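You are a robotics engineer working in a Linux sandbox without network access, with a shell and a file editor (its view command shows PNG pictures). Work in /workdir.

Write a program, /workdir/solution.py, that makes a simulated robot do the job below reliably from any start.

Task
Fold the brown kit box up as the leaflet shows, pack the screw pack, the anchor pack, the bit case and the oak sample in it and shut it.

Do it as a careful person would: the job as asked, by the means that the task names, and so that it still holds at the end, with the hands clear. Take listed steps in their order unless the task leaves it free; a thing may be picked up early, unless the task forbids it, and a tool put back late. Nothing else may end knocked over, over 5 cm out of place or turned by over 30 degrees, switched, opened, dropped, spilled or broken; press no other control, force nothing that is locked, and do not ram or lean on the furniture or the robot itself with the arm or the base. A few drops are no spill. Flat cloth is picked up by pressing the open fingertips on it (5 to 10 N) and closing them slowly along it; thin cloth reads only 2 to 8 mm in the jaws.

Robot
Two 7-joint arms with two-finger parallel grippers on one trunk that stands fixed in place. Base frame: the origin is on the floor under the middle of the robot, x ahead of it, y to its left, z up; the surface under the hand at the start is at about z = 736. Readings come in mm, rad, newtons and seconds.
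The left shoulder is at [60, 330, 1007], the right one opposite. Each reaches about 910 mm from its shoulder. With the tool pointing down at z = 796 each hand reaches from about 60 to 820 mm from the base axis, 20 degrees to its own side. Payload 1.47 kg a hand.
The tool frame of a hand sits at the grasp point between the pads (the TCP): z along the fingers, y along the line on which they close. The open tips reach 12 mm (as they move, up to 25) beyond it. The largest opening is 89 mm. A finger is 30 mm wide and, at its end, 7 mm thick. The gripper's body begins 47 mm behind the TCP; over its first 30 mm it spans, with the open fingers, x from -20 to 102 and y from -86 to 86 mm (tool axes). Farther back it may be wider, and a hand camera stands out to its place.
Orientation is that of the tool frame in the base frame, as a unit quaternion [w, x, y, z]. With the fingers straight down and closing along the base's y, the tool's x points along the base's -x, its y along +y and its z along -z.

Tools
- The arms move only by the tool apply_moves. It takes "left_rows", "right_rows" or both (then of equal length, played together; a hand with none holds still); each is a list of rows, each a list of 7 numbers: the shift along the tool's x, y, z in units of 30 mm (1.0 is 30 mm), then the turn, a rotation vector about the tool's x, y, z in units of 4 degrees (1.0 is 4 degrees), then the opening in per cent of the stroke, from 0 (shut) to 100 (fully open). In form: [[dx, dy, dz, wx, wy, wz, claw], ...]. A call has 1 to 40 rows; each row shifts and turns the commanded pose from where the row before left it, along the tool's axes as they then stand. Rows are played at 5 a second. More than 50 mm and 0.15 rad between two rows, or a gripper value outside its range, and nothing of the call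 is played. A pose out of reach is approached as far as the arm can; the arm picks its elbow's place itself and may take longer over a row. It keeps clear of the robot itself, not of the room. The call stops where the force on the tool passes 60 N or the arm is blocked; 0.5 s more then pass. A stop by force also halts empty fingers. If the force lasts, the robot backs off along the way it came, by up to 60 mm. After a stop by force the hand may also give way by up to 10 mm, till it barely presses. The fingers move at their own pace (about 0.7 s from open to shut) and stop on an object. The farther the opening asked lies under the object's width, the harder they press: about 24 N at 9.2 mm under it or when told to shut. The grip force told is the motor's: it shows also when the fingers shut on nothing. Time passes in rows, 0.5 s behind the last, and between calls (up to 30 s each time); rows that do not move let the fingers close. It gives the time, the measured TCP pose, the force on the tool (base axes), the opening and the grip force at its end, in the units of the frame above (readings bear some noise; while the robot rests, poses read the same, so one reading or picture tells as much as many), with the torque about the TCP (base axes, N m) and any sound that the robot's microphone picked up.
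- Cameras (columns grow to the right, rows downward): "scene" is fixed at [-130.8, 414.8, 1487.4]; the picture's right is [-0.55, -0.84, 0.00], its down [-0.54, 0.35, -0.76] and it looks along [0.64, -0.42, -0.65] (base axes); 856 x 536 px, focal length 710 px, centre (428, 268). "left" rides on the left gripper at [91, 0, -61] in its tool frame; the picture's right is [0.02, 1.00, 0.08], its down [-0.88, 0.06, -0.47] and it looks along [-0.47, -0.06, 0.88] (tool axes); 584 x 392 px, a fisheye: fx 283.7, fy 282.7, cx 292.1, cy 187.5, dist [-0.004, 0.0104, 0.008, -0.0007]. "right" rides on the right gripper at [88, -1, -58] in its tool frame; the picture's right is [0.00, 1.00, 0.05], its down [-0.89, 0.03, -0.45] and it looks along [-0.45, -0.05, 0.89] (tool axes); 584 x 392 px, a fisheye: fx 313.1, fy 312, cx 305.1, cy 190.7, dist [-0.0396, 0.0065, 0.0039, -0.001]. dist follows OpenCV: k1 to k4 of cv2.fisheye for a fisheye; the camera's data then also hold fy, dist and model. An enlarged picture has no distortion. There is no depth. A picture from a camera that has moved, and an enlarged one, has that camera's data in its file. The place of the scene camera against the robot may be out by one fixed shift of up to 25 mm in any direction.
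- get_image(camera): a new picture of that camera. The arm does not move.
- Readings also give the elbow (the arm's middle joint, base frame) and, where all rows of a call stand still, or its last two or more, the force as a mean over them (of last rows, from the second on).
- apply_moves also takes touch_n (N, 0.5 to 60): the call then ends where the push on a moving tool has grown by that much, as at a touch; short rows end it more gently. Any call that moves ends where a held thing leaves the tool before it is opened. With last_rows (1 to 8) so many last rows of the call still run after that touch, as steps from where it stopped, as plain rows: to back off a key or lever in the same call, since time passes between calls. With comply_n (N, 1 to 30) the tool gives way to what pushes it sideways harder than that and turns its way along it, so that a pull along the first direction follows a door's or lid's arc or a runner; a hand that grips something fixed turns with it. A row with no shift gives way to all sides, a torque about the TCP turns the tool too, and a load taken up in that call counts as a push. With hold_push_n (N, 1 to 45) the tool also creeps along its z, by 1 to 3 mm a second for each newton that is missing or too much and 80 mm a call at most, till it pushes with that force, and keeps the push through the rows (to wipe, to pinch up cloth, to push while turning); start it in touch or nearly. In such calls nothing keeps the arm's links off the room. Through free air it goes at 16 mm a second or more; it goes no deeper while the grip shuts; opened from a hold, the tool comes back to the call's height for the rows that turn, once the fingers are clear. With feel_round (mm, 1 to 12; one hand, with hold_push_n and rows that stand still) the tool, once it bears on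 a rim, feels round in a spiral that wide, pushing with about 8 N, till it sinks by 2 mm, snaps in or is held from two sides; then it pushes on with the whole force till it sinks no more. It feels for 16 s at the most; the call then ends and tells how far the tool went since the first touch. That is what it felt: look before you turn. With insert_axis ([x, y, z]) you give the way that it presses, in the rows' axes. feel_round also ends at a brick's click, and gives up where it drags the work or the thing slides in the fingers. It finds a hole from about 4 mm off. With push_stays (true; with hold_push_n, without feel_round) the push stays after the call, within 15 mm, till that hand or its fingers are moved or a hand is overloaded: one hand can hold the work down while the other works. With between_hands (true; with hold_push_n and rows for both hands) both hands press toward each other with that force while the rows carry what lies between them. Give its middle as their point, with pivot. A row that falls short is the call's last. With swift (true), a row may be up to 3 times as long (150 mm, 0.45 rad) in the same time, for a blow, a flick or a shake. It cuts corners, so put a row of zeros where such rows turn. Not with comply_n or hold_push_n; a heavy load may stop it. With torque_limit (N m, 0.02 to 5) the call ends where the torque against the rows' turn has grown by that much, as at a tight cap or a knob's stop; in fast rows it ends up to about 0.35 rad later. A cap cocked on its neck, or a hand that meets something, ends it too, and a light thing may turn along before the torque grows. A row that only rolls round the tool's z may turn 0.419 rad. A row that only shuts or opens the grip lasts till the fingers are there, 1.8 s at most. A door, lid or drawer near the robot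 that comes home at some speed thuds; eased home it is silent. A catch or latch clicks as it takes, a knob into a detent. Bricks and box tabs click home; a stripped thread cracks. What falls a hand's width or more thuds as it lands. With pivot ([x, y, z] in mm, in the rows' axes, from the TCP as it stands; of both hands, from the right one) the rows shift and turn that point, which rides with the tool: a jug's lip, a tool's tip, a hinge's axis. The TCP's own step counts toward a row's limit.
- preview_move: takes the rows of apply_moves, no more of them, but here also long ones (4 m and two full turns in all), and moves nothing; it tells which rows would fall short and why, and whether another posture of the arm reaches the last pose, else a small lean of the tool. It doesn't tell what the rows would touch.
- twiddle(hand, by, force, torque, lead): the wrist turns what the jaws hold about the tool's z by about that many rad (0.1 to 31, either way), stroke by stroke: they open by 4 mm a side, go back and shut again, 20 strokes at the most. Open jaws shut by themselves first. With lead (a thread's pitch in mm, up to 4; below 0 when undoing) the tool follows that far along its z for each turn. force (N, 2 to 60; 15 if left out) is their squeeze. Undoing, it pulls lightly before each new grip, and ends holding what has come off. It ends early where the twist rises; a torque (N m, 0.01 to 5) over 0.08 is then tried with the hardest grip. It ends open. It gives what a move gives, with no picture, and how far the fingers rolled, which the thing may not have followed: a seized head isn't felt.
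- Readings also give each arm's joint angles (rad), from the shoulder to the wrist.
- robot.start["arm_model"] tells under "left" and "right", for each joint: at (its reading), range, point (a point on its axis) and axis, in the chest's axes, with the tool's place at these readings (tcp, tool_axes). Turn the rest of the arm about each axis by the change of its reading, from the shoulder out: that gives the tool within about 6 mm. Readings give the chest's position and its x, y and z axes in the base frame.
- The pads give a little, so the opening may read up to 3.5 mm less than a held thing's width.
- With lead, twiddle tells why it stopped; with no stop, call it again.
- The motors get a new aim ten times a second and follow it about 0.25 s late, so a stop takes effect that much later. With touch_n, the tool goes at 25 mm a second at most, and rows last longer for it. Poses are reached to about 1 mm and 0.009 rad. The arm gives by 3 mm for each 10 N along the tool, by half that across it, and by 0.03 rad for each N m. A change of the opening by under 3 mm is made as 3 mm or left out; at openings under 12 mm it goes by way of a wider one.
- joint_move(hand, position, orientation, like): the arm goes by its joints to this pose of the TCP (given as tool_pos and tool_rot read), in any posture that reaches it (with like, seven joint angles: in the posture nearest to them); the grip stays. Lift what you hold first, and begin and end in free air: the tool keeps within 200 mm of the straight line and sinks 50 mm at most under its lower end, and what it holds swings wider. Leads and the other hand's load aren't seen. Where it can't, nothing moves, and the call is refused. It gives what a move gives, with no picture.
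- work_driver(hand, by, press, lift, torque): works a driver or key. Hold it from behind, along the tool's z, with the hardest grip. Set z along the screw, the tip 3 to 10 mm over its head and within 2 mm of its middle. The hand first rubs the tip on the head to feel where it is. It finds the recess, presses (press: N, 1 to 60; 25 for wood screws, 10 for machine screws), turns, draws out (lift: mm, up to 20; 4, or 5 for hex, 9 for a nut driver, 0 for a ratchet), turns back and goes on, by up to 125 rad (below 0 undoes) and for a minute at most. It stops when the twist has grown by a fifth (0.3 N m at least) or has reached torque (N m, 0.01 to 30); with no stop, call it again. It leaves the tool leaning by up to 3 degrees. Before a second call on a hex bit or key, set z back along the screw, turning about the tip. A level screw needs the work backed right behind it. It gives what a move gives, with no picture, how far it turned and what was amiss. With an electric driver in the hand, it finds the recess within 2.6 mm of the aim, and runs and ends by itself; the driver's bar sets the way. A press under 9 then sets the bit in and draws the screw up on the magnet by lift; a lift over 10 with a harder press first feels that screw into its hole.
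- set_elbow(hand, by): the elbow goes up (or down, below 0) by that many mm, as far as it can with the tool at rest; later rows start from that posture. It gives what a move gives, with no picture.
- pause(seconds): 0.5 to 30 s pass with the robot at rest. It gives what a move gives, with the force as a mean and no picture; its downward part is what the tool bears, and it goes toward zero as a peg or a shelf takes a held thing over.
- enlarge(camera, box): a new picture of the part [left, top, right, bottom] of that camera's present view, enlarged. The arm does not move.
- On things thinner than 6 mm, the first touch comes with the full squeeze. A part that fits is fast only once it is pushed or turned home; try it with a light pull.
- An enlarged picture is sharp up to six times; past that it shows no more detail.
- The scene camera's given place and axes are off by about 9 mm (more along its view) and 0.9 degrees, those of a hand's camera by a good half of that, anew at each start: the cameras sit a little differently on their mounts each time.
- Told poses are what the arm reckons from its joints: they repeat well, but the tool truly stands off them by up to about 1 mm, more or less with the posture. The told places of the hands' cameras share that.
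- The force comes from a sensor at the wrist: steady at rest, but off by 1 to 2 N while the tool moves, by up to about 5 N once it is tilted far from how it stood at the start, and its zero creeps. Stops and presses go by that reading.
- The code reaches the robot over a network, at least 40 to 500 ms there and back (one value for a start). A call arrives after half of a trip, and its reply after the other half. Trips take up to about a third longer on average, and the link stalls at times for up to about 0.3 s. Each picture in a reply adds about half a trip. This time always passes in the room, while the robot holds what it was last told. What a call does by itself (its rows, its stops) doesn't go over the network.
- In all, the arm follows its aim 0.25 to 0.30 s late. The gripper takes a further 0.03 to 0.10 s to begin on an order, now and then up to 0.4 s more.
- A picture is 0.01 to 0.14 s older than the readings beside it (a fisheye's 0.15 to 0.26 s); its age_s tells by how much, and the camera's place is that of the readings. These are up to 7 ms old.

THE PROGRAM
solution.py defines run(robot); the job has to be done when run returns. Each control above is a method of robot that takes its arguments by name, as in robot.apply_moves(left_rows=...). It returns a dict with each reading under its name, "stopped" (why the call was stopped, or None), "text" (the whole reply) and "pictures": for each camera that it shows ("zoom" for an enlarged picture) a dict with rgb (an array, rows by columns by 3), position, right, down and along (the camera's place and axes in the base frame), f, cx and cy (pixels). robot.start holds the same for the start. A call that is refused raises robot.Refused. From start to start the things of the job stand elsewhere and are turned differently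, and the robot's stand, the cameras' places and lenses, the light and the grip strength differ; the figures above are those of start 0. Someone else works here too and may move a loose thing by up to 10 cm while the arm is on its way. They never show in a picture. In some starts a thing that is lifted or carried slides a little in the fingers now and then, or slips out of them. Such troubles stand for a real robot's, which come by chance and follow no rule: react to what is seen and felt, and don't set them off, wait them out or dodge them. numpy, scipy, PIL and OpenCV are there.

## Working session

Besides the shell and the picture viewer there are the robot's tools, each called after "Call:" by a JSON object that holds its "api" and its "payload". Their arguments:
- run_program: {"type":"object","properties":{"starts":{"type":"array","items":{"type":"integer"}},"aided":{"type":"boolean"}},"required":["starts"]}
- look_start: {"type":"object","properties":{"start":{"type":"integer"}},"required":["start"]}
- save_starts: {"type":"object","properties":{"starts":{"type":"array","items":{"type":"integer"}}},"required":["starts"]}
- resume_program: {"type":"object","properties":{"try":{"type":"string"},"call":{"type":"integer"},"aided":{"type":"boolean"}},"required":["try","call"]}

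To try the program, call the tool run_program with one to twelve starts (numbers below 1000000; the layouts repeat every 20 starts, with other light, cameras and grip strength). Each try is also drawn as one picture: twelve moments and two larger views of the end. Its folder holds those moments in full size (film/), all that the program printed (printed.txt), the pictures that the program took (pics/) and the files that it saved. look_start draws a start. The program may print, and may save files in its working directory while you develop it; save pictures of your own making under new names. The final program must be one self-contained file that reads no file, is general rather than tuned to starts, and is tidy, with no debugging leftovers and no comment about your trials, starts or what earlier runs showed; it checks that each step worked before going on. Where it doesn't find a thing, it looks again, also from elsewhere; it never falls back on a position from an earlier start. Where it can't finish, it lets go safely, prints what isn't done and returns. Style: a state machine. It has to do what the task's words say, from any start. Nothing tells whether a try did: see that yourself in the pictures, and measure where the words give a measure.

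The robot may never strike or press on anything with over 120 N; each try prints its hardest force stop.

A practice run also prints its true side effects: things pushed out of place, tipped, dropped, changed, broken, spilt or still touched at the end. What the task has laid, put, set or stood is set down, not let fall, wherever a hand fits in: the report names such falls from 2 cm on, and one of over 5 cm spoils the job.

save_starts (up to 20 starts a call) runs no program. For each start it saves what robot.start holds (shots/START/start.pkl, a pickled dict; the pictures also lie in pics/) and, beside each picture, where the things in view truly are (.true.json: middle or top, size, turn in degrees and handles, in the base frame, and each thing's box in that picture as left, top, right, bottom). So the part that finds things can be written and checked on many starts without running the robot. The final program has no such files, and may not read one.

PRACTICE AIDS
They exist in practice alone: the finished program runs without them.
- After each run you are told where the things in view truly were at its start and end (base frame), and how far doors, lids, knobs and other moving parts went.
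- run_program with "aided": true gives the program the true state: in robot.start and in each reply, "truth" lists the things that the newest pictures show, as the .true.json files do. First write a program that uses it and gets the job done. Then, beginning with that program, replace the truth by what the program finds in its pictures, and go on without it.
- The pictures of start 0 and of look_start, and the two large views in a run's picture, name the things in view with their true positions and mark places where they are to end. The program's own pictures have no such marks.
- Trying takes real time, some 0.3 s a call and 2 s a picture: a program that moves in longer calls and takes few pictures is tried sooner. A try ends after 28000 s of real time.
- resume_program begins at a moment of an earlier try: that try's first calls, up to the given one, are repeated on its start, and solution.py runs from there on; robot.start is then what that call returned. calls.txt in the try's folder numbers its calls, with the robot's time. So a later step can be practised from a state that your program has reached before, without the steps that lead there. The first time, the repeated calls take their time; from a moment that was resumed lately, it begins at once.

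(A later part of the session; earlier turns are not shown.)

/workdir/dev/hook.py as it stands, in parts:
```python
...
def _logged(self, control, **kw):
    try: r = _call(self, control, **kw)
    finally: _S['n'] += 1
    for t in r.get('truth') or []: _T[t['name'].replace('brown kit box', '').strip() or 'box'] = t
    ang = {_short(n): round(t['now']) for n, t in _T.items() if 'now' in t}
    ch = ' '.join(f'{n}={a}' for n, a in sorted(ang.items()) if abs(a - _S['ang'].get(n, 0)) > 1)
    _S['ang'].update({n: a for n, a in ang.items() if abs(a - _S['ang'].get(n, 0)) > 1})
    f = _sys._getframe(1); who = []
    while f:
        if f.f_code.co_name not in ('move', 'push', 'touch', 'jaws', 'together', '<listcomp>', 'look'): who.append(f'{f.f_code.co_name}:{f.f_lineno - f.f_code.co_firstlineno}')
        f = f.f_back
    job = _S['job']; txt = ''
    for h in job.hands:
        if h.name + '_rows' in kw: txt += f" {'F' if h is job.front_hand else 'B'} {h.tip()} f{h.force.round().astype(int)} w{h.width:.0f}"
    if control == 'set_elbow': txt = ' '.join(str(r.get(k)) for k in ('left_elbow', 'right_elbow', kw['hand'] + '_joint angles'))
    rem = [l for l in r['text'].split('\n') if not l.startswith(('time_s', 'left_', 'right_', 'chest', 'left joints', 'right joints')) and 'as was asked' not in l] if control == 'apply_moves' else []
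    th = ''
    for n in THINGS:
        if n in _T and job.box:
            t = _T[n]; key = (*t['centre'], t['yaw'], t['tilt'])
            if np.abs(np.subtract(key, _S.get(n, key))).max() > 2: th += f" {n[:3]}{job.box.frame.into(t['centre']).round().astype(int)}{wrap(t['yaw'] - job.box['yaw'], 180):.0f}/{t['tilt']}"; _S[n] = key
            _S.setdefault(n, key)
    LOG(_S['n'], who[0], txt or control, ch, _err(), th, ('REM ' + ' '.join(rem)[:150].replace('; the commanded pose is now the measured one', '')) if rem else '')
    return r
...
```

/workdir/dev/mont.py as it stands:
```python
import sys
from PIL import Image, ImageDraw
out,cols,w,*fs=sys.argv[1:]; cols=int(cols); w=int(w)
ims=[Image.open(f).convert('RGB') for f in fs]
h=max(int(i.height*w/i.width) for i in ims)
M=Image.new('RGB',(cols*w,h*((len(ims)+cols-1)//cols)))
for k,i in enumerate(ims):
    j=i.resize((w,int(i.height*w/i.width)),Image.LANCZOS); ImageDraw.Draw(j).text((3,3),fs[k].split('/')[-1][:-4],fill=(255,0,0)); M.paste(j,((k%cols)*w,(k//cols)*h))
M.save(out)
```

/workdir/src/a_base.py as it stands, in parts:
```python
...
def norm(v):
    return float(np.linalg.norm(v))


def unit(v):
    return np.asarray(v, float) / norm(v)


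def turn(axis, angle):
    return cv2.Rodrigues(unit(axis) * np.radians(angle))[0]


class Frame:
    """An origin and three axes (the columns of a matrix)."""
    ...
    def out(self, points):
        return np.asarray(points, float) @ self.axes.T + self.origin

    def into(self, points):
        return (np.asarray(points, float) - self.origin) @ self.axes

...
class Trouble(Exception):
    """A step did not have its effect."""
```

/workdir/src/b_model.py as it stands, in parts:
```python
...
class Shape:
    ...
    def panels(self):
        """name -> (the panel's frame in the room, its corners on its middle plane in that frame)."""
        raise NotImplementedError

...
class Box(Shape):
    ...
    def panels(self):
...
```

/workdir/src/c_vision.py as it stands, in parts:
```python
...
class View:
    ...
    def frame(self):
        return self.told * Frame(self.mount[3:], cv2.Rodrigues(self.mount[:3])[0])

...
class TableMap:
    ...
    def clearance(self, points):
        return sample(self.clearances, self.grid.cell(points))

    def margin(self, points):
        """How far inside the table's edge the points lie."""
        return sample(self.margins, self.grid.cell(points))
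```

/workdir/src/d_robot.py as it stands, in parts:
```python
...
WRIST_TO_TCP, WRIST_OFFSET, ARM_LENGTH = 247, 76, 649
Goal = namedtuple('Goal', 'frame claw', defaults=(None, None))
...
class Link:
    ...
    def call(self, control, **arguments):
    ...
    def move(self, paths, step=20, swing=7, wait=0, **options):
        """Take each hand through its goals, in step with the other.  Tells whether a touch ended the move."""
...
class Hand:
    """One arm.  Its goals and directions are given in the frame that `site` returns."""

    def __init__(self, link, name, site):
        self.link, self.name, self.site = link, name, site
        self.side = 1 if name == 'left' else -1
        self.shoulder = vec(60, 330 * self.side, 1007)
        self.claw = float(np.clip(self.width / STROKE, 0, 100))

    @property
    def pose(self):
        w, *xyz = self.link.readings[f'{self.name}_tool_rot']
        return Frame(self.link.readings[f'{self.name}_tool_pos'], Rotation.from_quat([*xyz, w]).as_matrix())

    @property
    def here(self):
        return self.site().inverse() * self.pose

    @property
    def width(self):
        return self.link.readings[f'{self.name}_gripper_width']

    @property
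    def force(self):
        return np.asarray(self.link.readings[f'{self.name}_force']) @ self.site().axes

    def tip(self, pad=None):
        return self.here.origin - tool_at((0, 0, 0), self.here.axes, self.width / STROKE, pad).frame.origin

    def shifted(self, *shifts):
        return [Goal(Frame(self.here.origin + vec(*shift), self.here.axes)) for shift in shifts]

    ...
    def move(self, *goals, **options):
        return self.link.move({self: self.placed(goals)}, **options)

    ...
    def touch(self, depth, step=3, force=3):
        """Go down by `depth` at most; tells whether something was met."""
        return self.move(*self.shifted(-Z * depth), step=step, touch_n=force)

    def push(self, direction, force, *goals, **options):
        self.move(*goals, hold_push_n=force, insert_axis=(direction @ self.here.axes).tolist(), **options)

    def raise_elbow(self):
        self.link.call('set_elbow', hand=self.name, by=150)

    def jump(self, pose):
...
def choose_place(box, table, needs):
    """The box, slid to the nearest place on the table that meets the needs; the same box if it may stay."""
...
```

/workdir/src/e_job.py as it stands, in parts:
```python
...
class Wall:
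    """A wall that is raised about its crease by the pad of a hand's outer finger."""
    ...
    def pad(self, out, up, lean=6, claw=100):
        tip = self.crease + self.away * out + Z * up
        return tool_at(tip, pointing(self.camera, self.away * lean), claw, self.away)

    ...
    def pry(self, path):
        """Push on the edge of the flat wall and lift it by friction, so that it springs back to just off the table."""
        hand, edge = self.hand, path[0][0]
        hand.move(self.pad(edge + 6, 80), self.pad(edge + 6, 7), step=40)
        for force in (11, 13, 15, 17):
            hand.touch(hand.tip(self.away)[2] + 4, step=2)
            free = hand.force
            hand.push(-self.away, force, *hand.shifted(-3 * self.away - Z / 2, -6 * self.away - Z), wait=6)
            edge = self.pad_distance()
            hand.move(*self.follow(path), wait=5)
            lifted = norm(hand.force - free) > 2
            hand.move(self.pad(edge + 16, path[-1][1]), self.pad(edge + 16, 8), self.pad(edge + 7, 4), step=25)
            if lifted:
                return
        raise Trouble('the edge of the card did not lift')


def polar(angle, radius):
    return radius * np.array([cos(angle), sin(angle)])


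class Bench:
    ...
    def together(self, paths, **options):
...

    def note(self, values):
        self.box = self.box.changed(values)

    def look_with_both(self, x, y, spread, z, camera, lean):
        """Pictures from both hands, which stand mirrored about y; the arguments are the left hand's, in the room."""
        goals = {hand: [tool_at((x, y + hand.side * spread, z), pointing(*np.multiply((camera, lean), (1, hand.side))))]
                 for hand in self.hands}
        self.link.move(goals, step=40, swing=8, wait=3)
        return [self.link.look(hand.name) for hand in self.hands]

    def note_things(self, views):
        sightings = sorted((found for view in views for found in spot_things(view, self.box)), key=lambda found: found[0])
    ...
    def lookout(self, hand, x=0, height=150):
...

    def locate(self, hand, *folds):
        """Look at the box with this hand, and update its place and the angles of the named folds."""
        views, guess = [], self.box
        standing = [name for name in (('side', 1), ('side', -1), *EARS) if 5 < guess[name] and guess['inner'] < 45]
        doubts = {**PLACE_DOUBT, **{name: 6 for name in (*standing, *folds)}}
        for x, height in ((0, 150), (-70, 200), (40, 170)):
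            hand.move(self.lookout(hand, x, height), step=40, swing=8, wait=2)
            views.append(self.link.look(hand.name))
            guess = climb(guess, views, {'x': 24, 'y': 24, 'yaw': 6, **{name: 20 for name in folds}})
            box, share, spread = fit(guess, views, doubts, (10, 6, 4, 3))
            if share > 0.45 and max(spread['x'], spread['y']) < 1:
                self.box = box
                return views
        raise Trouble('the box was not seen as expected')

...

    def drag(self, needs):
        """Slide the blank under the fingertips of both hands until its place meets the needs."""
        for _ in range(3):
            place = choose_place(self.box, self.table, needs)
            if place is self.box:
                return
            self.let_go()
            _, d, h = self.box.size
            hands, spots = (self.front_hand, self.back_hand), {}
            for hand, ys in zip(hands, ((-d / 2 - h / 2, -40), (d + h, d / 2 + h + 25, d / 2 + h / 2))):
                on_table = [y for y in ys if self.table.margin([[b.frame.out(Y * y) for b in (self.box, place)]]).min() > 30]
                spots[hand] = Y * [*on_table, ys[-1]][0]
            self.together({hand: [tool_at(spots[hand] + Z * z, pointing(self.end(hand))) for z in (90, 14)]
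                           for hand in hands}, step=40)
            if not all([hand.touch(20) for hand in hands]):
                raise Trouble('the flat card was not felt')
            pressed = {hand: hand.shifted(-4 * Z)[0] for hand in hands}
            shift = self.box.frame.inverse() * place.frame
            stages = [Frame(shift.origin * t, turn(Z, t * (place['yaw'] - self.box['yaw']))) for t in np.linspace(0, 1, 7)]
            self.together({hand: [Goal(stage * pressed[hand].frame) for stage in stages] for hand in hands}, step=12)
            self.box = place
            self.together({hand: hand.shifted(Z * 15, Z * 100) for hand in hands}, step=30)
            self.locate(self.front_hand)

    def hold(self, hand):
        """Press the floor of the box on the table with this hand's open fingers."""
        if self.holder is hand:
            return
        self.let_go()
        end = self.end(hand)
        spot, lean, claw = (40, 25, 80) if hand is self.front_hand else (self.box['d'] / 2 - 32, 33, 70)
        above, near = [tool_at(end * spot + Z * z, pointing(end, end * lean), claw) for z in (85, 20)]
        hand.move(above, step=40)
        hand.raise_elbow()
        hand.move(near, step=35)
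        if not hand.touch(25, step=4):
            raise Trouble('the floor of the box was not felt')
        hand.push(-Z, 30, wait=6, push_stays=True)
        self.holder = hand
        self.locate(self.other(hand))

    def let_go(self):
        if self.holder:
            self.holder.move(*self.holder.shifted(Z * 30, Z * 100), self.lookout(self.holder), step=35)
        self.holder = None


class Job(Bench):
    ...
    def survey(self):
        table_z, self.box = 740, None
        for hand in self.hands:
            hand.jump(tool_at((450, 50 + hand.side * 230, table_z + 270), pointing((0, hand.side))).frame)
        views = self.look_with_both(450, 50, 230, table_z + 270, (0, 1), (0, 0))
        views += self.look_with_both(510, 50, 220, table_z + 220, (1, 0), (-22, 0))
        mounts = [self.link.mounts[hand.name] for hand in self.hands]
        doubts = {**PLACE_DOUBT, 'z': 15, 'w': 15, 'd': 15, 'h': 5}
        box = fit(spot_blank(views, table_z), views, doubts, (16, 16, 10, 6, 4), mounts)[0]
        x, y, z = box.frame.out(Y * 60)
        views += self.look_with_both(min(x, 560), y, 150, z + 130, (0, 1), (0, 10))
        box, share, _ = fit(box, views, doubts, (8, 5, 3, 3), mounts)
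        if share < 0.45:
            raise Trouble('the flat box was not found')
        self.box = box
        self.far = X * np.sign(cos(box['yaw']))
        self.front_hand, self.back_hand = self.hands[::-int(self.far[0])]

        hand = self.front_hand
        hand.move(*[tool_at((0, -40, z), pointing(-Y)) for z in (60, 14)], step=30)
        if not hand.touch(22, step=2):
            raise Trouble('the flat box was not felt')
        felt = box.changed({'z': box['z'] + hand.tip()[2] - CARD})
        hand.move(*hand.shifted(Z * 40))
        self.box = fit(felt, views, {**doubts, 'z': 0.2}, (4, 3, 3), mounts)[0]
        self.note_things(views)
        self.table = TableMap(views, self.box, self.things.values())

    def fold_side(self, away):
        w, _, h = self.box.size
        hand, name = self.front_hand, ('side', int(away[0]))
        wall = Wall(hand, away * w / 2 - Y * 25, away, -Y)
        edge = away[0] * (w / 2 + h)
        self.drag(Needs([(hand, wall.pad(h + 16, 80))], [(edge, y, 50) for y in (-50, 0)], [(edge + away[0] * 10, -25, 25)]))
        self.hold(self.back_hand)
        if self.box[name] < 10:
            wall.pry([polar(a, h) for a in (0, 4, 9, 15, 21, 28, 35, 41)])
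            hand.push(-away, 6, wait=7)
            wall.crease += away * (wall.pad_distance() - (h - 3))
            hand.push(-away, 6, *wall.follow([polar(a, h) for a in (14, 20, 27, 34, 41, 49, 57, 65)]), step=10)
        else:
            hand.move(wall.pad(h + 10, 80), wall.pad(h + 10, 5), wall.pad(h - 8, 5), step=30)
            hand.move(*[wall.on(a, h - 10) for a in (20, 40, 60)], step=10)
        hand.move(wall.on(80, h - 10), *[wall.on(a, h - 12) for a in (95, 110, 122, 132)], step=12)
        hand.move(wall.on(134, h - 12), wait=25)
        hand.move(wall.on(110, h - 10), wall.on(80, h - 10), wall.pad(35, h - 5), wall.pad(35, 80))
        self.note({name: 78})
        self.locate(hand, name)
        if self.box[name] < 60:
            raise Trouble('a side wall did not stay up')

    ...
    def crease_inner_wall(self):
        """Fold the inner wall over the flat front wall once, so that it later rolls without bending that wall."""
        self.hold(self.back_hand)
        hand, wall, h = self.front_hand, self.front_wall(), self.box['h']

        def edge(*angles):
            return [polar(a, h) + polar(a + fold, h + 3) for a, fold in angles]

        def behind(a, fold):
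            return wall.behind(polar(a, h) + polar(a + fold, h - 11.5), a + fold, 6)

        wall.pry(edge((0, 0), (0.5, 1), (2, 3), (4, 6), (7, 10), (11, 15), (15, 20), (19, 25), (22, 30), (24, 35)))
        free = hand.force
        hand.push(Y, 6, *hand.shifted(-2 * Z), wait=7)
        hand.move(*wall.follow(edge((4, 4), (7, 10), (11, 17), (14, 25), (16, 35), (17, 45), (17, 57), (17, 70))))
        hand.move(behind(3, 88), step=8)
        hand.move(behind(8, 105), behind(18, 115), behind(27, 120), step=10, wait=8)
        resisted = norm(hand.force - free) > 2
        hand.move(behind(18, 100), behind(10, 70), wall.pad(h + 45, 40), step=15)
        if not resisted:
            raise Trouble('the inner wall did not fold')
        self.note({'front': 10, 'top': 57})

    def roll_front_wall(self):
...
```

Call:
{"api": "run_program", "payload": {"starts": [100,104,117], "aided": true}}

```text
start 100: the program ran to its end; ended at 79 s after 45 calls; force stops 1, the hardest at 60 N; side effects: kit box is still touched; picture: runs/045_start100/film.png
truly, at the start (base frame, mm): brown kit box middle [477.0, 32.0, 738.0], turned 141.0 degrees; screw pack middle [778.0, -273.0, 745.0], turned 60.0 degrees; brown kit box inside top [476.0, 31.0, 739.0], turned 141.0 degrees; anchor pack middle [453.0, 421.0, 746.0], turned -161.0 degrees; bit case middle [550.0, 312.0, 746.0], turned 163.0 degrees; oak sample middle [588.0, -276.0, 745.0], turned -9.0 degrees; brown kit box left lid wing middle [439.0, -208.0, 738.0], turned to 0.0 degrees (shut 90.0, open 0.0); brown kit box left back ear middle [513.0, -134.0, 738.0], turned to 0.0 degrees (shut 90.0, open 0.0); brown kit box back wall middle [410.0, -50.0, 738.0], turned to -0.0 degrees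 (shut 90.0, open 0.0); brown kit box lid middle [346.0, -127.0, 738.0], turned to -0.0 degrees (shut 90.0, open 0.0); brown kit box left side middle [580.0, -53.0, 738.0], turned to 0.0 degrees (shut 90.0, open 0.0); brown kit box lid flap middle [285.0, -202.0, 738.0], turned to 0.0 degrees (shut 90.0, open 0.0); brown kit box right lid wing middle [249.0, -52.0, 738.0], turned to 0.0 degrees (shut 90.0, open 0.0); brown kit box right front ear middle [442.0, 198.0, 738.0], turned to -0.0 degrees (shut 90.0, open 0.0); brown kit box right back ear middle [308.0, 35.0, 738.0], turned to 0.0 degrees (shut 90.0, open 0.0); brown kit box right side middle [374.0, 116.0, 738.0], turned to 0.0 degrees (shut 90.0, open 0.0)
truly, at the end (base frame, mm): brown kit box middle [493.0, 33.0, 738.0], turned 146.0 degrees; screw pack middle [778.0, -273.0, 745.0], turned 60.0 degrees; brown kit box inside top [492.0, 32.0, 739.0], turned 146.0 degrees; anchor pack middle [453.0, 421.0, 746.0], turned -161.0 degrees; bit case middle [550.0, 312.0, 746.0], turned 163.0 degrees; oak sample middle [588.0, -276.0, 745.0], turned -9.0 degrees; brown kit box left side middle [604.0, -41.0, 738.0], turned to 0.0 degrees (shut 90.0, open 0.0); brown kit box back wall middle [434.0, -55.0, 738.0], turned to 0.0 degrees (shut 90.0, open 0.0); brown kit box left front ear middle [663.0, 46.0, 738.0], turned to 0.0 degrees (shut 90.0, open 0.0); brown kit box left back ear middle [545.0, -128.0, 738.0], turned to 0.0 degrees (shut 90.0, open 0.0); brown kit box right back ear middle [324.0, 21.0, 738.0], turned to 0.0 degrees (shut 90.0, open 0.0); brown kit box right side middle [383.0, 108.0, 738.0], turned to 0.0 degrees (shut 90.0, open 0.0); brown kit box lid middle [378.0, -138.0, 738.0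], turned to -0.0 degrees (shut 90.0, open 0.0); brown kit box front wall middle [552.0, 121.0, 738.0], turned to -0.0 degrees (shut 90.0, open 0.0); brown kit box wall top middle [569.0, 146.0, 738.0], turned to 0.1 degrees (shut 90.0, open 0.0); brown kit box inner wall middle [586.0, 170.0, 738.0], turned to 0.0 degrees (shut 90.0, open 0.0)
truly, parts that move: brown kit box left lid wing turns from 90 (shut) to 0 (open) degrees: 0 at the start, 0 to 0.1 on the way, 0.1 at the end; brown kit box left back ear turns from 90 (shut) to 0 (open) degrees: 0 at the start, 0 to 0 on the way, 0 at the end; brown kit box back wall turns from 90 (shut) to 0 (open) degrees: -0 at the start, -0 to -0 on the way, 0 at the end; brown kit box lid turns from 90 (shut) to 0 (open) degrees: -0 at the start, -0 to -0 on the way, -0 at the end; brown kit box left side turns from 90 (shut) to 0 (open) degrees: 0 at the start, 0 to 0 on the way, 0 at the end; brown kit box lid flap turns from 90 (shut) to 0 (open) degrees: 0 at the start, 0 to 0 on the way, 0 at the end; brown kit box right lid wing turns from 90 (shut) to 0 (open) degrees: 0 at the start, 0 to 0.1 on the way, 0.1 at the end; brown kit box right front ear turns from 90 (shut) to 0 (open) degrees: -0 at the start, -0 to -0 on the way, 0 at the end

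start 104: the program ran to its end; ended at 203 s after 106 calls; force stops 0; side effects: kit box is still touched; kit box right back ear is still touched; picture: runs/045_start104/film.png
truly, at the start (base frame, mm): brown kit box middle [631.0, -71.0, 748.0], turned 3.0 degrees; screw pack middle [603.0, -355.0, 756.0], turned -3.0 degrees; brown kit box inside top [631.0, -70.0, 749.0], turned 3.0 degrees; anchor pack middle [503.0, -345.0, 756.0], turned 78.0 degrees; bit case middle [512.0, 363.0, 755.0], turned 66.0 degrees; oak sample middle [887.0, 219.0, 755.0], turned 4.0 degrees; brown kit box left front ear middle [512.0, -177.0, 748.0], turned to -0.0 degrees (shut 90.0, open 0.0); brown kit box left side middle [508.0, -77.0, 748.0], turned to 0.0 degrees (shut 90.0, open 0.0); brown kit box left lid wing middle [509.0, 120.0, 748.0], turned to 0.0 degrees (shut 90.0, open 0.0); brown kit box front wall middle [636.0, -170.0, 748.0], turned to -0.0 degrees (shut 90.0, open 0.0); brown kit box left back ear middle [503.0, 22.0, 748.0], turned to 0.0 degrees (shut 90.0, open 0.0); brown kit box wall top middle [637.0, -198.0, 748.0], turned to -0.0 degrees (shut 90.0, open 0.0); brown kit box inner wall middle [638.0, -226.0, 748.0], turned to -0.0 degrees (shut 90.0, open 0.0); brown kit box lid middle [622.0, 122.0, 748.0], turned to 0.0 degrees (shut 90.0, open 0.0); brown kit box lid flap middle [618.0, 211.0, 748.0], turned to 0.0 degrees (shut 90.0, open 0.0); brown kit box back wall middle [627.0, 28.0, 748.0], turned to -0.0 degrees (shut 90.0, open 0.0)
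truly, at the end (base frame, mm): brown kit box middle [555.0, -63.0, 748.0], turned 1.0 degrees; screw pack middle [603.0, -355.0, 756.0], turned -3.0 degrees; brown kit box inside top [555.0, -61.0, 749.0], turned 1.0 degrees; anchor pack middle [503.0, -345.0, 756.0], turned 78.0 degrees; bit case middle [512.0, 363.0, 755.0], turned 66.0 degrees; oak sample middle [887.0, 219.0, 755.0], turned 4.0 degrees; brown kit box back wall middle [553.0, 36.0, 748.0], turned to 0.0 degrees (shut 90.0, open 0.0); brown kit box right back ear middle [632.0, 9.0, 778.0], turned to 90.5 degrees (shut 90.0, open 0.0); brown kit box right side middle [660.0, -61.0, 772.0], turned to 75.6 degrees (shut 90.0, open 0.0); brown kit box left back ear middle [430.0, 34.0, 749.0], turned to 0.0 degrees (shut 90.0, open 0.0); brown kit box left side middle [431.0, -65.0, 749.0], turned to 1.5 degrees (shut 90.0, open 0.0); brown kit box lid middle [551.0, 130.0, 748.0], turned to -0.1 degrees (shut 90.0, open 0.0); brown kit box front wall middle [556.0, -162.0, 748.0], turned to 0.0 degrees (shut 90.0, open 0.0); brown kit box right front ear middle [637.0, -148.0, 778.0], turned to 58.6 degrees (shut 90.0, open 0.0); brown kit box wall top middle [557.0, -190.0, 748.0], turned to 0.1 degrees (shut 90.0, open 0.0); brown kit box inner wall middle [557.0, -218.0, 748.0], turned to -0.0 degrees (shut 90.0, open 0.0)
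truly, parts that move: brown kit box left front ear turns from 90 (shut) to 0 (open) degrees: -0 at the start, -0 to -0 on the way, 0 at the end; brown kit box left side turns from 90 (shut) to 0 (open) degrees: 0 at the start, 0 to 1.5 on the way, 1.5 at the end; brown kit box left lid wing turns from 90 (shut) to 0 (open) degrees: 0 at the start, 0 to 0 on the way, 0 at the end; brown kit box front wall turns from 90 (shut) to 0 (open) degrees: -0 at the start, -0 to -0 on the way, 0 at the end; brown kit box left back ear turns from 90 (shut) to 0 (open) degrees: 0 at the start, 0 to 0 on the way, 0 at the end; brown kit box wall top turns from 90 (shut) to 0 (open) degrees: -0 at the start, -0 to 0.1 on the way, 0.1 at the end; brown kit box inner wall turns from 90 (shut) to 0 (open) degrees: -0 at the start, -0 to -0 on the way, -0 at the end; brown kit box lid turns from 90 (shut) to 0 (open) degrees: 0 at the start, -0.1 to 0 on the way, -0.1 at the end

start 117: the program ran to its end; ended at 287 s after 157 calls; force stops 0; side effects: kit box is still touched; picture: runs/045_start117/film.png
truly, at the start (base frame, mm): brown kit box middle [430.0, 271.0, 734.0], turned -171.0 degrees; screw pack middle [633.0, -189.0, 741.0], turned 149.0 degrees; brown kit box inside top [430.0, 270.0, 735.0], turned -171.0 degrees; anchor pack middle [365.0, 520.0, 742.0], turned -167.0 degrees; bit case middle [411.0, -159.0, 740.0], turned 18.0 degrees; oak sample middle [646.0, 513.0, 741.0], turned -22.0 degrees; brown kit box lid flap middle [471.0, -1.0, 734.0], turned to 0.0 degrees (shut 90.0, open 0.0); brown kit box lid middle [458.0, 85.0, 734.0], turned to 0.0 degrees (shut 90.0, open 0.0); brown kit box left lid wing middle [579.0,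 100.0, 734.0], turned to 0.0 degrees (shut 90.0, open 0.0); brown kit box right lid wing middle [339.0, 64.0, 734.0], turned to 0.0 degrees (shut 90.0, open 0.0); brown kit box back wall middle [445.0, 176.0, 734.0], turned to -0.0 degrees (shut 90.0, open 0.0); brown kit box left back ear middle [574.0, 196.0, 734.0], turned to 0.0 degrees (shut 90.0, open 0.0); brown kit box inner wall middle [408.0, 417.0, 734.0], turned to 0.0 degrees (shut 90.0, open 0.0); brown kit box wall top middle [412.0, 393.0, 734.0], turned to -0.0 degrees (shut 90.0, open 0.0); brown kit box front wall middle [416.0, 367.0, 734.0], turned to -0.0 degrees (shut 90.0, open 0.0); brown kit box right back ear middle [315.0, 157.0, 734.0], turned to 0.0 degrees (shut 90.0, open 0.0)
truly, at the end (base frame, mm): brown kit box middle [460.0, 179.0, 734.0], turned -179.0 degrees; screw pack middle [633.0, -189.0, 741.0], turned 149.0 degrees; brown kit box inside top [460.0, 177.0, 735.0], turned -179.0 degrees; anchor pack middle [365.0, 520.0, 742.0], turned -167.0 degrees; bit case middle [411.0, -159.0, 740.0], turned 18.0 degrees; oak sample middle [646.0, 513.0, 741.0], turned -22.0 degrees; brown kit box back wall middle [461.0, 82.0, 734.0], turned to 0.0 degrees (shut 90.0, open 0.0); brown kit box wall top middle [459.0, 250.0, 778.0], turned to 90.4 degrees (shut 90.0, open 0.0); brown kit box inner wall middle [459.0, 246.0, 756.0], turned to 88.7 degrees (shut 90.0, open 0.0); brown kit box front wall middle [459.0, 253.0, 756.0], turned to 89.3 degrees (shut 90.0, open 0.0); brown kit box right back ear middle [376.0, 106.0, 756.0], turned to 88.6 degrees (shut 90.0, open 0.0); brown kit box left back ear middle [545.0, 108.0, 756.0], turned to 89.2 degrees (shut 90.0, open 0.0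); brown kit box right front ear middle [380.0, 249.0, 756.0], turned to 89.6 degrees (shut 90.0, open 0.0); brown kit box left front ear middle [537.0, 250.0, 756.0], turned to 89.6 degrees (shut 90.0, open 0.0); brown kit box right side middle [350.0, 177.0, 756.0], turned to 89.3 degrees (shut 90.0, open 0.0); brown kit box left side middle [569.0, 180.0, 756.0], turned to 89.3 degrees (shut 90.0, open 0.0)
truly, parts that move: brown kit box lid flap turns from 90 (shut) to 0 (open) degrees: 0 at the start, 0 to 0 on the way, 0 at the end; brown kit box lid turns from 90 (shut) to 0 (open) degrees: 0 at the start, -0.1 to 0 on the way, -0.1 at the end; brown kit box left lid wing turns from 90 (shut) to 0 (open) degrees: 0 at the start, 0 to 0 on the way, 0 at the end; brown kit box right lid wing turns from 90 (shut) to 0 (open) degrees: 0 at the start, 0 to 0 on the way, 0 at the end; brown kit box back wall turns from 90 (shut) to 0 (open) degrees: -0 at the start, -0 to 0.1 on the way, 0 at the end; brown kit box left back ear turns from 90 (shut) to 0 (open) degrees: 0 at the start, -0.4 to 158.1 on the way, 89.2 at the end; brown kit box inner wall turns from 90 (shut) to 0 (open) degrees: 0 at the start, -1 to 108 on the way, 88.7 at the end; brown kit box wall top turns from 90 (shut) to 0 (open) degrees: -0 at the start, -0 to 107 on the way, 90.4 at the end
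```

```bash
cd /workdir && dev/s . '^!!|^==|fit.*at [^z]*$|Error|File |REM|drag:2[01]'
```

```text
# runs/045_start100
== survey call 0 t 0 
== fold_far_side call 14 t 27 E[0 0 0]0 
19 drag:21 F [-2.6 -106.5 99.4] f[0 0 0] w0 B [1.5 212.1 99.5] f[0 0 0] w0 E[-16 14 0]-35 
 fit share 0.57 sp 0.17 at [483.1 31.7 142.1] 
26 drag:21 F [-1.2 -103.8 98.7] f[0 0 0] w0 B [2.4 211.8 98.2] f[0 0 0] w0 E[-36 14 0]-35 
 fit share 0.57 sp 0.17 at [489.3 32.9 144.9] 
33 drag:21 F [-1.1 -105.9 98.6] f[0 0 0] w0 B [0.8 211.4 98.5] f[0 0 0] w0 E[-24 14 1]-31 
 fit share 0.58 sp 0.17 at [492.3 32.2 145.9] 
 fit share 0.63 sp 0.17 at [493.4 32.5 145.9] 
43 pry:3 F [-121.8 -26.2 17.4] f[0 0 0] w89 E[1 0 0]0 REM the left forearm leant on something, up to 19 N stops so far: 1, the hardest at 60 N stopped in row 7 (right hand): the force on the tool passed its l
!! TROUBLE fold_far_side a move was stopped (stopped in row 7 (right hand): the force on the tool passed its limit at 60 N (the readings are from after the stop) (hand on the other arm); the commanded pose is now the mea
== END call 45 t 79 E[1 0 0]0 
# runs/045_start104
== survey call 0 t 0 
== fold_far_side call 14 t 27 E[-1 0 0]0 
19 drag:21 B [0.8 197.9 99.2] f[0 0 0] w0 F [0.6 -99.3 97.7] f[0 0 0] w0 E[13 3 0]1 
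 fit share 0.82 sp 0.16 at [584.7 -83. 1.4] 
26 drag:21 B [0.9 198.2 99. ] f[0 0 0] w0 F [0.2 -99.4 99.2] f[0 0 0] w0 E[5 0 0]-0 
 fit share 0.81 sp 0.15 at [569.7 -82.7 1.3] 
 fit share 0.74 sp 0.15 at [570.7 -83.6 1.4] 
 fit share 0.73 sp 0.17 at [571.3 -86.8 0.6] s+=82
== fold_near_side call 51 t 96 E[0 0 0]-1 rbe=-1 rfe=-1 rs=79
 fit share 0.62 sp 0.24 at [576.1 -86.6 1. ] s+=82 s-=67
== fold_back_ears call 63 t 123 E[0 0 0]0 ls=0 rbe=-1 rfe=-1 rs=79
64 let_go:2 B [-6.4 46.8 47.9] f[0 0 -1] w62 E[0 0 0]0 REM stopped in row 3 (left hand): the held thing left the tool
70 drag:21 B [0.7 197.4 99.1] f[0 0 0] w0 F [0.5 -99.4 98. ] f[0 0 0] w0 E[10 -5 0]0 
 fit share 0.59 sp 0.22 at [545.7 -60.8 1.2] s+=82 s-=65
 fit share 0.57 sp 0.43 at [547.5 -61.1 1.3] s+=83 s-=64
 fit share 0.55 sp 0.46 at [547.8 -60.6 1.3] s+=77 s-=66 e++=88 e-+=88
== fold_front_ears call 87 t 172 E[-1 0 0]-0 ls=2 rbe=90 rfe=-1 rs=74
88 let_go:2 F [-3.6 -39.6 31.3] f[0 0 0] w70 E[-2 0 0]-0 REM stopped in row 2 (right hand): the held thing left the tool
 fit share 0.61 sp 0.24 at [552.6 -62.2 1.1] s+=78 s-=64 e++=88 e-+=88
 fit share 0.63 sp 0.21 at [554.7 -62.7 1. ] s+=79 s-=67 e++=88 e-+=88 e+-=41 e--=-4
!! TROUBLE fold_front_ears an ear did not stay folded in
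== END call 106 t 202 E[0 0 0]0 ls=2 rbe=90 rfe=59 rs=76
# runs/045_start117
== survey call 0 t 0 
== fold_far_side call 14 t 25 E[0 0 -1]0 
 fit share 0.72 sp 0.15 at [432.1 274.1 188.4] 
 fit share 0.59 sp 0.23 at [431.6 276.4 188.8] s-=81
== fold_near_side call 33 t 63 E[0 0 -1]0 ls=78
34 let_go:2 B [2.8 47.2 61.7] f[0 0 0] w62 E[0 0 -1]0 REM stopped in row 3 (right hand): the held thing left the tool
40 drag:21 F [-0.5 -97.6 98.9] f[0 0 0] w0 B [0.8 193.8 97.5] f[0 0 0] w0 E[0 -13 -1]1 
 fit share 0.81 sp 0.17 at [461.8 198.6 180.9] s-=81
 fit share 0.74 sp 0.17 at [463.3 200.5 181. ] s-=81
 fit share 0.71 sp 0.33 at [473.6 202.7 180.3] s+=80 s-=81
== fold_back_ears call 69 t 134 E[1 0 -1]-0 ls=78 rs=76
70 let_go:2 B [10.2 44.5 45.4] f[0 0 0] w61 E[5 3 -1]-0 REM stopped in row 3 (right hand): the held thing left the tool
76 drag:21 F [-0.4 -96.4 99. ] f[0 0 0] w0 B [0.7 193.8 98.6] f[0 0 -1] w0 E[0 0 -1]-0 
 fit share 0.79 sp 0.32 at [453.9 173.3 180.1] s+=81 s-=81
 fit share 0.82 sp 0.35 at [453.9 174.3 180.2] s+=80 s-=80
 fit share 0.86 sp 0.34 at [454.1 173.5 180.1] s+=76 s-=77 e++=88 e-+=88
== fold_front_ears call 93 t 183 E[0 0 -1]-0 lbe=89 ls=74 rbe=89 rs=72
94 let_go:2 F [-0.2 -40.2 31.6] f[0 0 0] w69 E[0 0 -1]-0 REM stopped in row 2 (left hand): the held thing left the tool
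 fit share 0.71 sp 0.26 at [455.6 175.3 180. ] s+=76 s-=77 e++=88 e-+=88
 fit share 0.74 sp 0.19 at [457.3 177. 180. ] s+=79 s-=80 e++=88 e-+=88 e+-=60 e--=46
== crease_inner_wall call 110 t 213 E[0 0 -1]0 lbe=89 lfe=60 ls=76 rbe=89 rfe=57 rs=75
== roll_front_wall call 120 t 237 E[-1 0 -1]0 fw=9 iw=1 lbe=89 lfe=60 ls=76 rbe=89 rfe=57 rs=75 wt=57
128 roll_front_wall:15 F [0.2 -67.3 41.6] f[0 -2 2] w34 iw=6 lfe=96 ls=88 rfe=97 rs=87 wt=91 E[-2 0 -1]0 REM stopped in row 1 (left hand): the held thing left the tool
130 roll_front_wall:15 F [0.2 -73.9 42. ] f[0 -1 2] w33 fw=76 lfe=88 rfe=88 wt=86 E[-2 0 -1]0 REM stopped in row 2 (left hand): the held thing left the tool
138 roll_front_wall:17 F [-0.9 -62.4 27.4] f[2 -2 5] w26 iw=36 E[-2 0 -1]0 REM stopped in row 2 (left hand): the held thing left the tool
140 roll_front_wall:17 F [-1.4 -63.2 23.7] f[-1 0 1] w25 iw=43 E[-2 0 -1]0 REM stopped in row 2 (left hand): the held thing left the tool
142 roll_front_wall:17 F [-0.3 -65.9 19.6] f[-2 0 0] w20 fw=89 iw=58 E[-2 0 -1]0 REM stopped in row 1 (left hand): the held thing left the tool
150 roll_front_wall:19 F [1.2 -71.7 15.2] f[1 0 1] w11 iw=102 wt=77 E[-2 -1 -1]1 REM stopped in row 1 (left hand): the held thing left the tool
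== lock_tabs call 153 t 281 E[-2 -1 -1]1 fw=89 iw=100 lbe=89 lfe=90 ls=88 rbe=89 rfe=90 rs=89 wt=79
155 lock_tabs:4 F [0.7 -67.6 48.7] f[0 0 0] w0 iw=98 wt=81 E[-2 -1 -1]1 REM heard: click, click
== END call 157 t 287 E[-3 -2 -1]1 fw=89 iw=89 lbe=89 lfe=90 ls=88 rbe=89 rfe=90 rs=89 wt=90
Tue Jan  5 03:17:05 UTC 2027
```

```bash
cd /workdir && grep -E "drag:1[0-9]|hold:9" runs/045_start1*/log.txt | cut -c15-170 | grep -v "drag:1[24]"; sed -n '/== fold_near/,/== fold_back/p' runs/045_start104/log.txt | cut -c1-150;  python3 dev/mont.py dev/v.png 2 800 runs/045_start100/film/11* runs/045_start104/film/06*
```

```text
100/log.txt:18 drag:19 F [77.4 -91.9 3.1] f[-3 -1 6] w0 B [-107.7 166.1 2.9] f[5 4 13] w0 E[-4 -3 0]1 
100/log.txt:25 drag:19 F [94.1 -77.3 3. ] f[-3 -1 7] w0 B [-94. 175.4 2.8] f[7 5 16] w0 E[-4 -5 0]3 
100/log.txt:32 drag:19 F [78.9 -91.7 3. ] f[-1 0 8] w0 B [-86.1 179.4 2.9] f[6 5 14] w0 E[-3 -2 0]1 
104/log.txt:18 drag:19 B [-49.2 186.6 3.4] f[1 1 6] w0 F [-62.3 -111.2 2.9] f[3 1 5] w0 E[-46 -10 0]-2 
104/log.txt:25 drag:19 B [-17.1 199.4 3.3] f[2 1 5] w0 F [-17.2 -98.2 3. ] f[2 0 4] w0 E[-15 0 0]-0 
104/log.txt:69 drag:19 B [-36.8 227.2 3.4] f[2 -2 6] w0 F [-36.2 -69.1 2.8] f[1 -1 5] w0 E[-30 25 0]0 
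117/log.txt:39 drag:19 F [-31. -3.8 2.8] f[2 -4 8] w0 B [13.1 282.6 2.5] f[0 -1 6] w0 E[-18 81 -1]-8 
117/log.txt:75 drag:19 F [17. -68.2 2.7] f[-1 -3 8] w0 B [18.5 221.7 2.5] f[-1 -1 5] w0 E[20 29 -1]-0 
== fold_near_side call 51 t 96 E[0 0 0]-1 rbe=-1 rfe=-1 rs=79
52 pry:3 F [-109.9 -24.4 12.6] f[0 0 0] w89 E[1 0 0]-1 
53 pry:5 F [-111. -24.2 4.8] f[-1 0 3] w89 E[1 0 0]-1 
54 pry:7 F [-99.6 -24.5 3.9] f[-10 -1 6] w89 E[4 0 0]0 
55 pry:9 F [-83.2 -24.6 36.5] f[0 0 0] w89 ls=2 E[5 0 0]0 
56 pry:11 F [-107.1 -25. 8.5] f[0 0 0] w89 E[5 0 0]0 
57 fold_side:9 F [-91.7 -25.4 8.7] f[0 0 1] w89 ls=0 E[5 0 0]0 
58 fold_side:11 F [-47.5 -24.9 41.7] f[0 0 0] w89 E[5 0 0]0 
59 fold_side:15 F [-21.6 -26. 36.1] f[0 0 0] w89 E[5 0 0]0 
60 fold_side:16 F [-20. -24.8 36.3] f[0 0 0] w89 E[5 0 0]0 
61 fold_side:17 F [-80.9 -24.8 83.9] f[0 0 0] w89 E[5 0 0]0 
62 locate:6 F [0.1 -125. 149.6] f[0 0 0] w0 E[5 0 0]0 
63 locate:7 get_image E[5 0 0]0 
 fit share 0.62 sp 0.24 at [576.1 -86.6 1. ] s+=82 s-=67
== fold_back_ears call 63 t 123 E[0 0 0]0 ls=0 rbe=-1 rfe=-1 rs=79
```

View /workdir/dev/v.png

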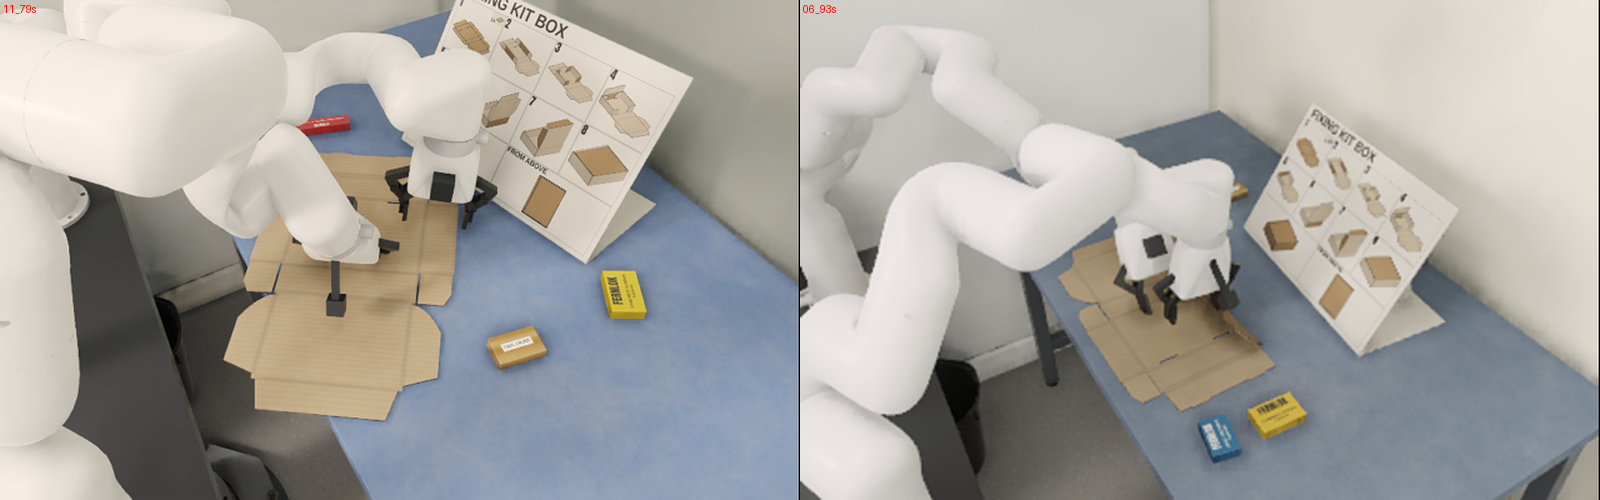

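```bash
cd /workdir && tail -12 runs/045_start100/log.txt | cut -c1-200; grep -h set_elbow -A0 runs/045_start1*/log.txt | head -0; grep -h "hold:9" runs/045_start1*/log.txt | cut -c1-150; ls runs/045_start100/pics/*png | tail -2;  python3 dev/mont.py dev/v.png 3 530 $(ls runs/045_start100/pics/*png | tail -2) runs/045_start100/film/10*
```

```text
37 raise_elbow:1 [70.1, 87.1, 1178.8] [139.1, -266.0, 1287.0] [0.6, 0.173, 0.159, 2.384, 1.328, 0.096, 1.616] E[0 -1 1]0 
38 hold:10 B [-0.5 46.9 19.4] f[0 0 0] w62 E[0 -1 1]0 
39 hold:11 B [-0.4 47.2 11.4] f[0 0 1] w62 E[0 -1 0]0 
40 hold:13 B [-0.5 46.5 10.4] f[3 9 30] w69 E[0 -1 0]0 
41 locate:6 F [0.1 -124.8 150.2] f[0 0 0] w0 E[0 -1 0]0 
42 locate:7 get_image E[0 -1 0]0 
 fit share 0.63 sp 0.17 at [493.4 32.5 145.9] 
43 pry:3 F [-121.8 -26.2 17.4] f[0 0 0] w89 E[1 0 0]0 REM the left forearm leant on something, up to 19 N stops so far: 1, the hardest at 60 N stopped in row 7 (right hand): the force on the tool pass
!! TROUBLE fold_far_side a move was stopped (stopped in row 7 (right hand): the force on the tool passed its limit at 60 N (the readings are from after the stop) (hand on the other arm); the commanded
44 state:10 get_image E[1 0 0]0 
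45 state:10 get_image E[1 0 0]0 
== END call 45 t 79 E[1 0 0]0 
runs/045_start100/pics/056_left.png
runs/045_start100/pics/057_right.png
```

View /workdir/dev/v.png

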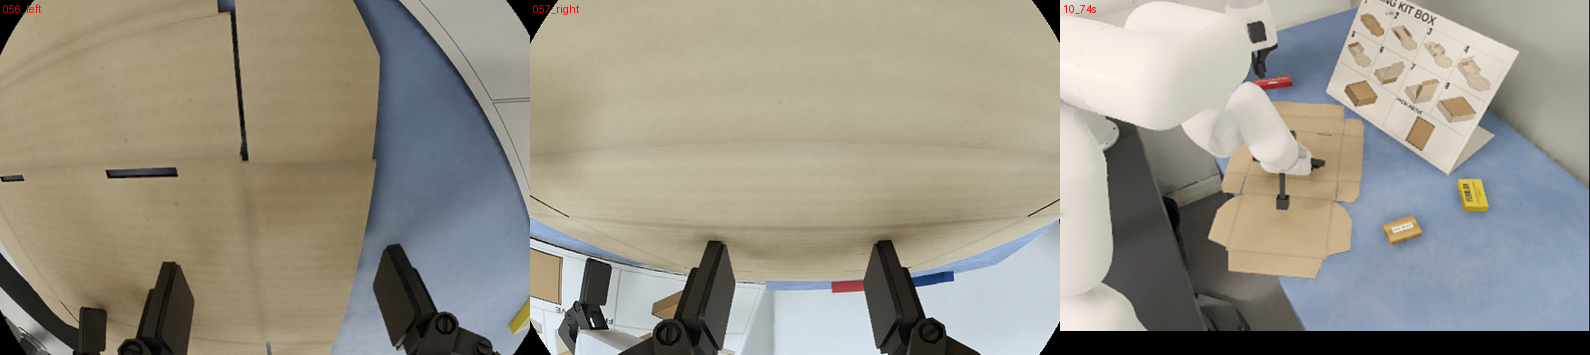

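```bash
cd /workdir && python3 - <<'E'
s=open('src/d_robot.py').read()
s=s.replace('''    def raise_elbow(self):
        self.link.call('set_elbow', hand=self.name, by=150)
''','''    @property
    def elbow_swing(self):
        """How far the elbow is from the upright plane through the shoulder and the wrist."""
        arm = self.pose.out(-Z * WRIST_TO_TCP) - self.shoulder
        return (self.link.readings[f'{self.name}_elbow'] - self.shoulder) @ unit(np.cross(Z, arm))

    def raise_elbow(self):
        if abs(self.elbow_swing) > 45:
            self.link.call('set_elbow', hand=self.name, by=150)

    def travel(self, *goals, wait=0):
        """Move through free air, and keep the elbow up and so clear of the other arm."""
        self.move(*goals, step=40, swing=8, wait=wait)
        self.raise_elbow()
''')
open('src/d_robot.py','w').write(s)
s=open('src/e_job.py').read()
i=s.index("    def drag(self"); j=s.index("    def hold(self")
s=s[:i]+'''    def drag(self, needs):
        """Slide the blank, lightly held between a pad at either end, until its place meets the needs."""
        for _ in range(3):
            place = choose_place(self.box, self.table, needs)
            if place is self.box:
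                return
            self.let_go()
            ends = {}
            for hand, panel in ((self.front_hand, 'inner'), (self.back_hand, 'flap')):
                y = self.box.panels()[panel][1][0 if panel == 'inner' else 1, 1]
                spots = np.array([(x, y, 0) for x in ((0, -15, 15) if panel == 'inner' else (0, -30, 30, -55, 55))])
                finger = [self.box.frame.out(spots + self.end(hand) * 10)]
                room = np.minimum(self.table.clearance(finger), 30) + np.minimum(self.table.margin(finger), 20) / 4
                ends[hand] = Wall(hand, spots[np.argmax(room)], self.end(hand), self.far)
            self.together({hand: [end.pad(6, 90)] for hand, end in ends.items()}, step=40, swing=8)
            for hand in ends:
                hand.raise_elbow()
            self.together({hand: [end.pad(6, 8)] for hand, end in ends.items()}, step=30)
            heights = {hand: hand.tip(end.away)[2] + 0.4 if hand.touch(13, step=2) else 0.5 for hand, end in ends.items()}
            shift = self.box.frame.into(place.frame.origin)
            stages = [Frame(shift * t, turn(Z, t * (place['yaw'] - self.box['yaw']))) for t in np.linspace(0, 1, 9)]
            way = [(stages[0], 6), *[(stage, -2.5) for stage in stages], (stages[-1], 5)]
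            self.together({hand: [Goal(stage * end.pad(out, heights[hand]).frame) for stage, out in way]
                           for hand, end in ends.items()}, step=10)
            self.box = place
            self.together({hand: hand.shifted(Z * 100) for hand in ends}, step=30)
            self.together({hand: [self.lookout(hand)] for hand in ends}, step=40, swing=8)
            self.back_hand.raise_elbow()
            self.locate(self.front_hand)

'''+s[j:]
s=s.replace('''        hand.move(above, step=40)
        hand.raise_elbow()
''','''        hand.travel(above)
''')
s=s.replace("hand.move(self.lookout(hand, x, height), step=40, swing=8, wait=2)","hand.travel(self.lookout(hand, x, height), wait=2)")
s=s.replace('''        self.link.move(goals, step=40, swing=8, wait=3)
''','''        self.link.move(goals, step=40, swing=8, wait=3)
        for hand in self.hands:
            hand.raise_elbow()
''')
s=s.replace("self.holder.move(*self.holder.shifted(Z * 30, Z * 100), self.lookout(self.holder), step=35)","self.holder.travel(*self.holder.shifted(Z * 20, Z * 100), self.lookout(self.holder))")
s=s.replace('''        hand.move(self.pad(edge + 6, 80), self.pad(edge + 6, 7), step=40)
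        for force in (11, 13, 15, 17):
            hand.touch(hand.tip(self.away)[2] + 4, step=2)
            free = hand.force
            hand.push(-self.away, force, *hand.shifted(-3 * self.away - Z / 2, -6 * self.away - Z), wait=6)''','''        hand.travel(self.pad(edge + 6, 80))
        hand.move(self.pad(edge + 6, 7), step=35)
        for force in (11, 13, 15, 17):
            free = hand.force
            hand.touch(hand.tip(self.away)[2] + 5, step=2)
            inward = -6 * self.away - Z * (0.7 - (hand.force - free)[2] / 3)
            hand.push(-self.away, force, *hand.shifted(inward / 2, inward), wait=6)''')
s=s.replace('''        if self.box[name] < 10:
            wall.pry([polar(a, h) for a in (0, 4, 9, 15, 21, 28, 35, 41)])
''','''        if self.box[name] < 10:
            wall.pry([polar(a, h) for a in (0, 4, 9, 15, 21, 28, 35, 41)])
            free = hand.force
''').replace('''            hand.move(wall.pad(h + 10, 80), wall.pad(h + 10, 5), wall.pad(h - 8, 5), step=30)
            hand.move(*[wall''','''            hand.travel(wall.pad(h + 10, 80), wall.pad(h + 10, 5))
            free = hand.force
            hand.move(wall.pad(h - 8, 5), *[wall''').replace('''wait=25)
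''','''wait=25)
        resisted = norm(hand.force - free) > 1.2
''').replace('''        self.note({name: 78})
        self.locate(hand, name)
        if self.box[name] < 60:
            raise Trouble('a side wall did not stay up')''','''        if not resisted:
            raise Trouble('a side wall did not fold')
        self.note({name: 78})
        self.locate(hand)''')
s=s.replace("away * w / 2 - Y * 25","away * w / 2 - Y * 30").replace("away[0] * 10, -25, 25","away[0] * 10, -30, 25")
s=s.replace('''        hand.move(*hand.shifted(Z * 40))
        self.box = fit''','''        hand.travel(*hand.shifted(Z * 30), self.lookout(hand))
        self.box = fit''')
open('src/e_job.py','w').write(s)
s=open('dev/hook.py').read()
s=s.replace("w{h.width:.0f}\"","w{h.width:.0f}\" + (f' el{h.elbow_swing * -h.side:.0f}' if abs(h.elbow_swing) > 45 else '')").replace("'together', ","'together', 'travel', 'raise_elbow', '<dictcomp>', ").replace("' '.join(str(r.get(k)) for k in ('left_elbow', 'right_elbow', kw['hand'] + '_joint angles'))","'elbow ' + ' '.join(f'{h.elbow_swing * -h.side:.0f}' for h in job.hands)")
s=s.replace("and 'as was asked' not in l]","and 'as was asked' not in l and 'left the tool' not in l]")
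open('dev/hook.py','w').write(s)
E
dev/b
```

```text
(no output)
```

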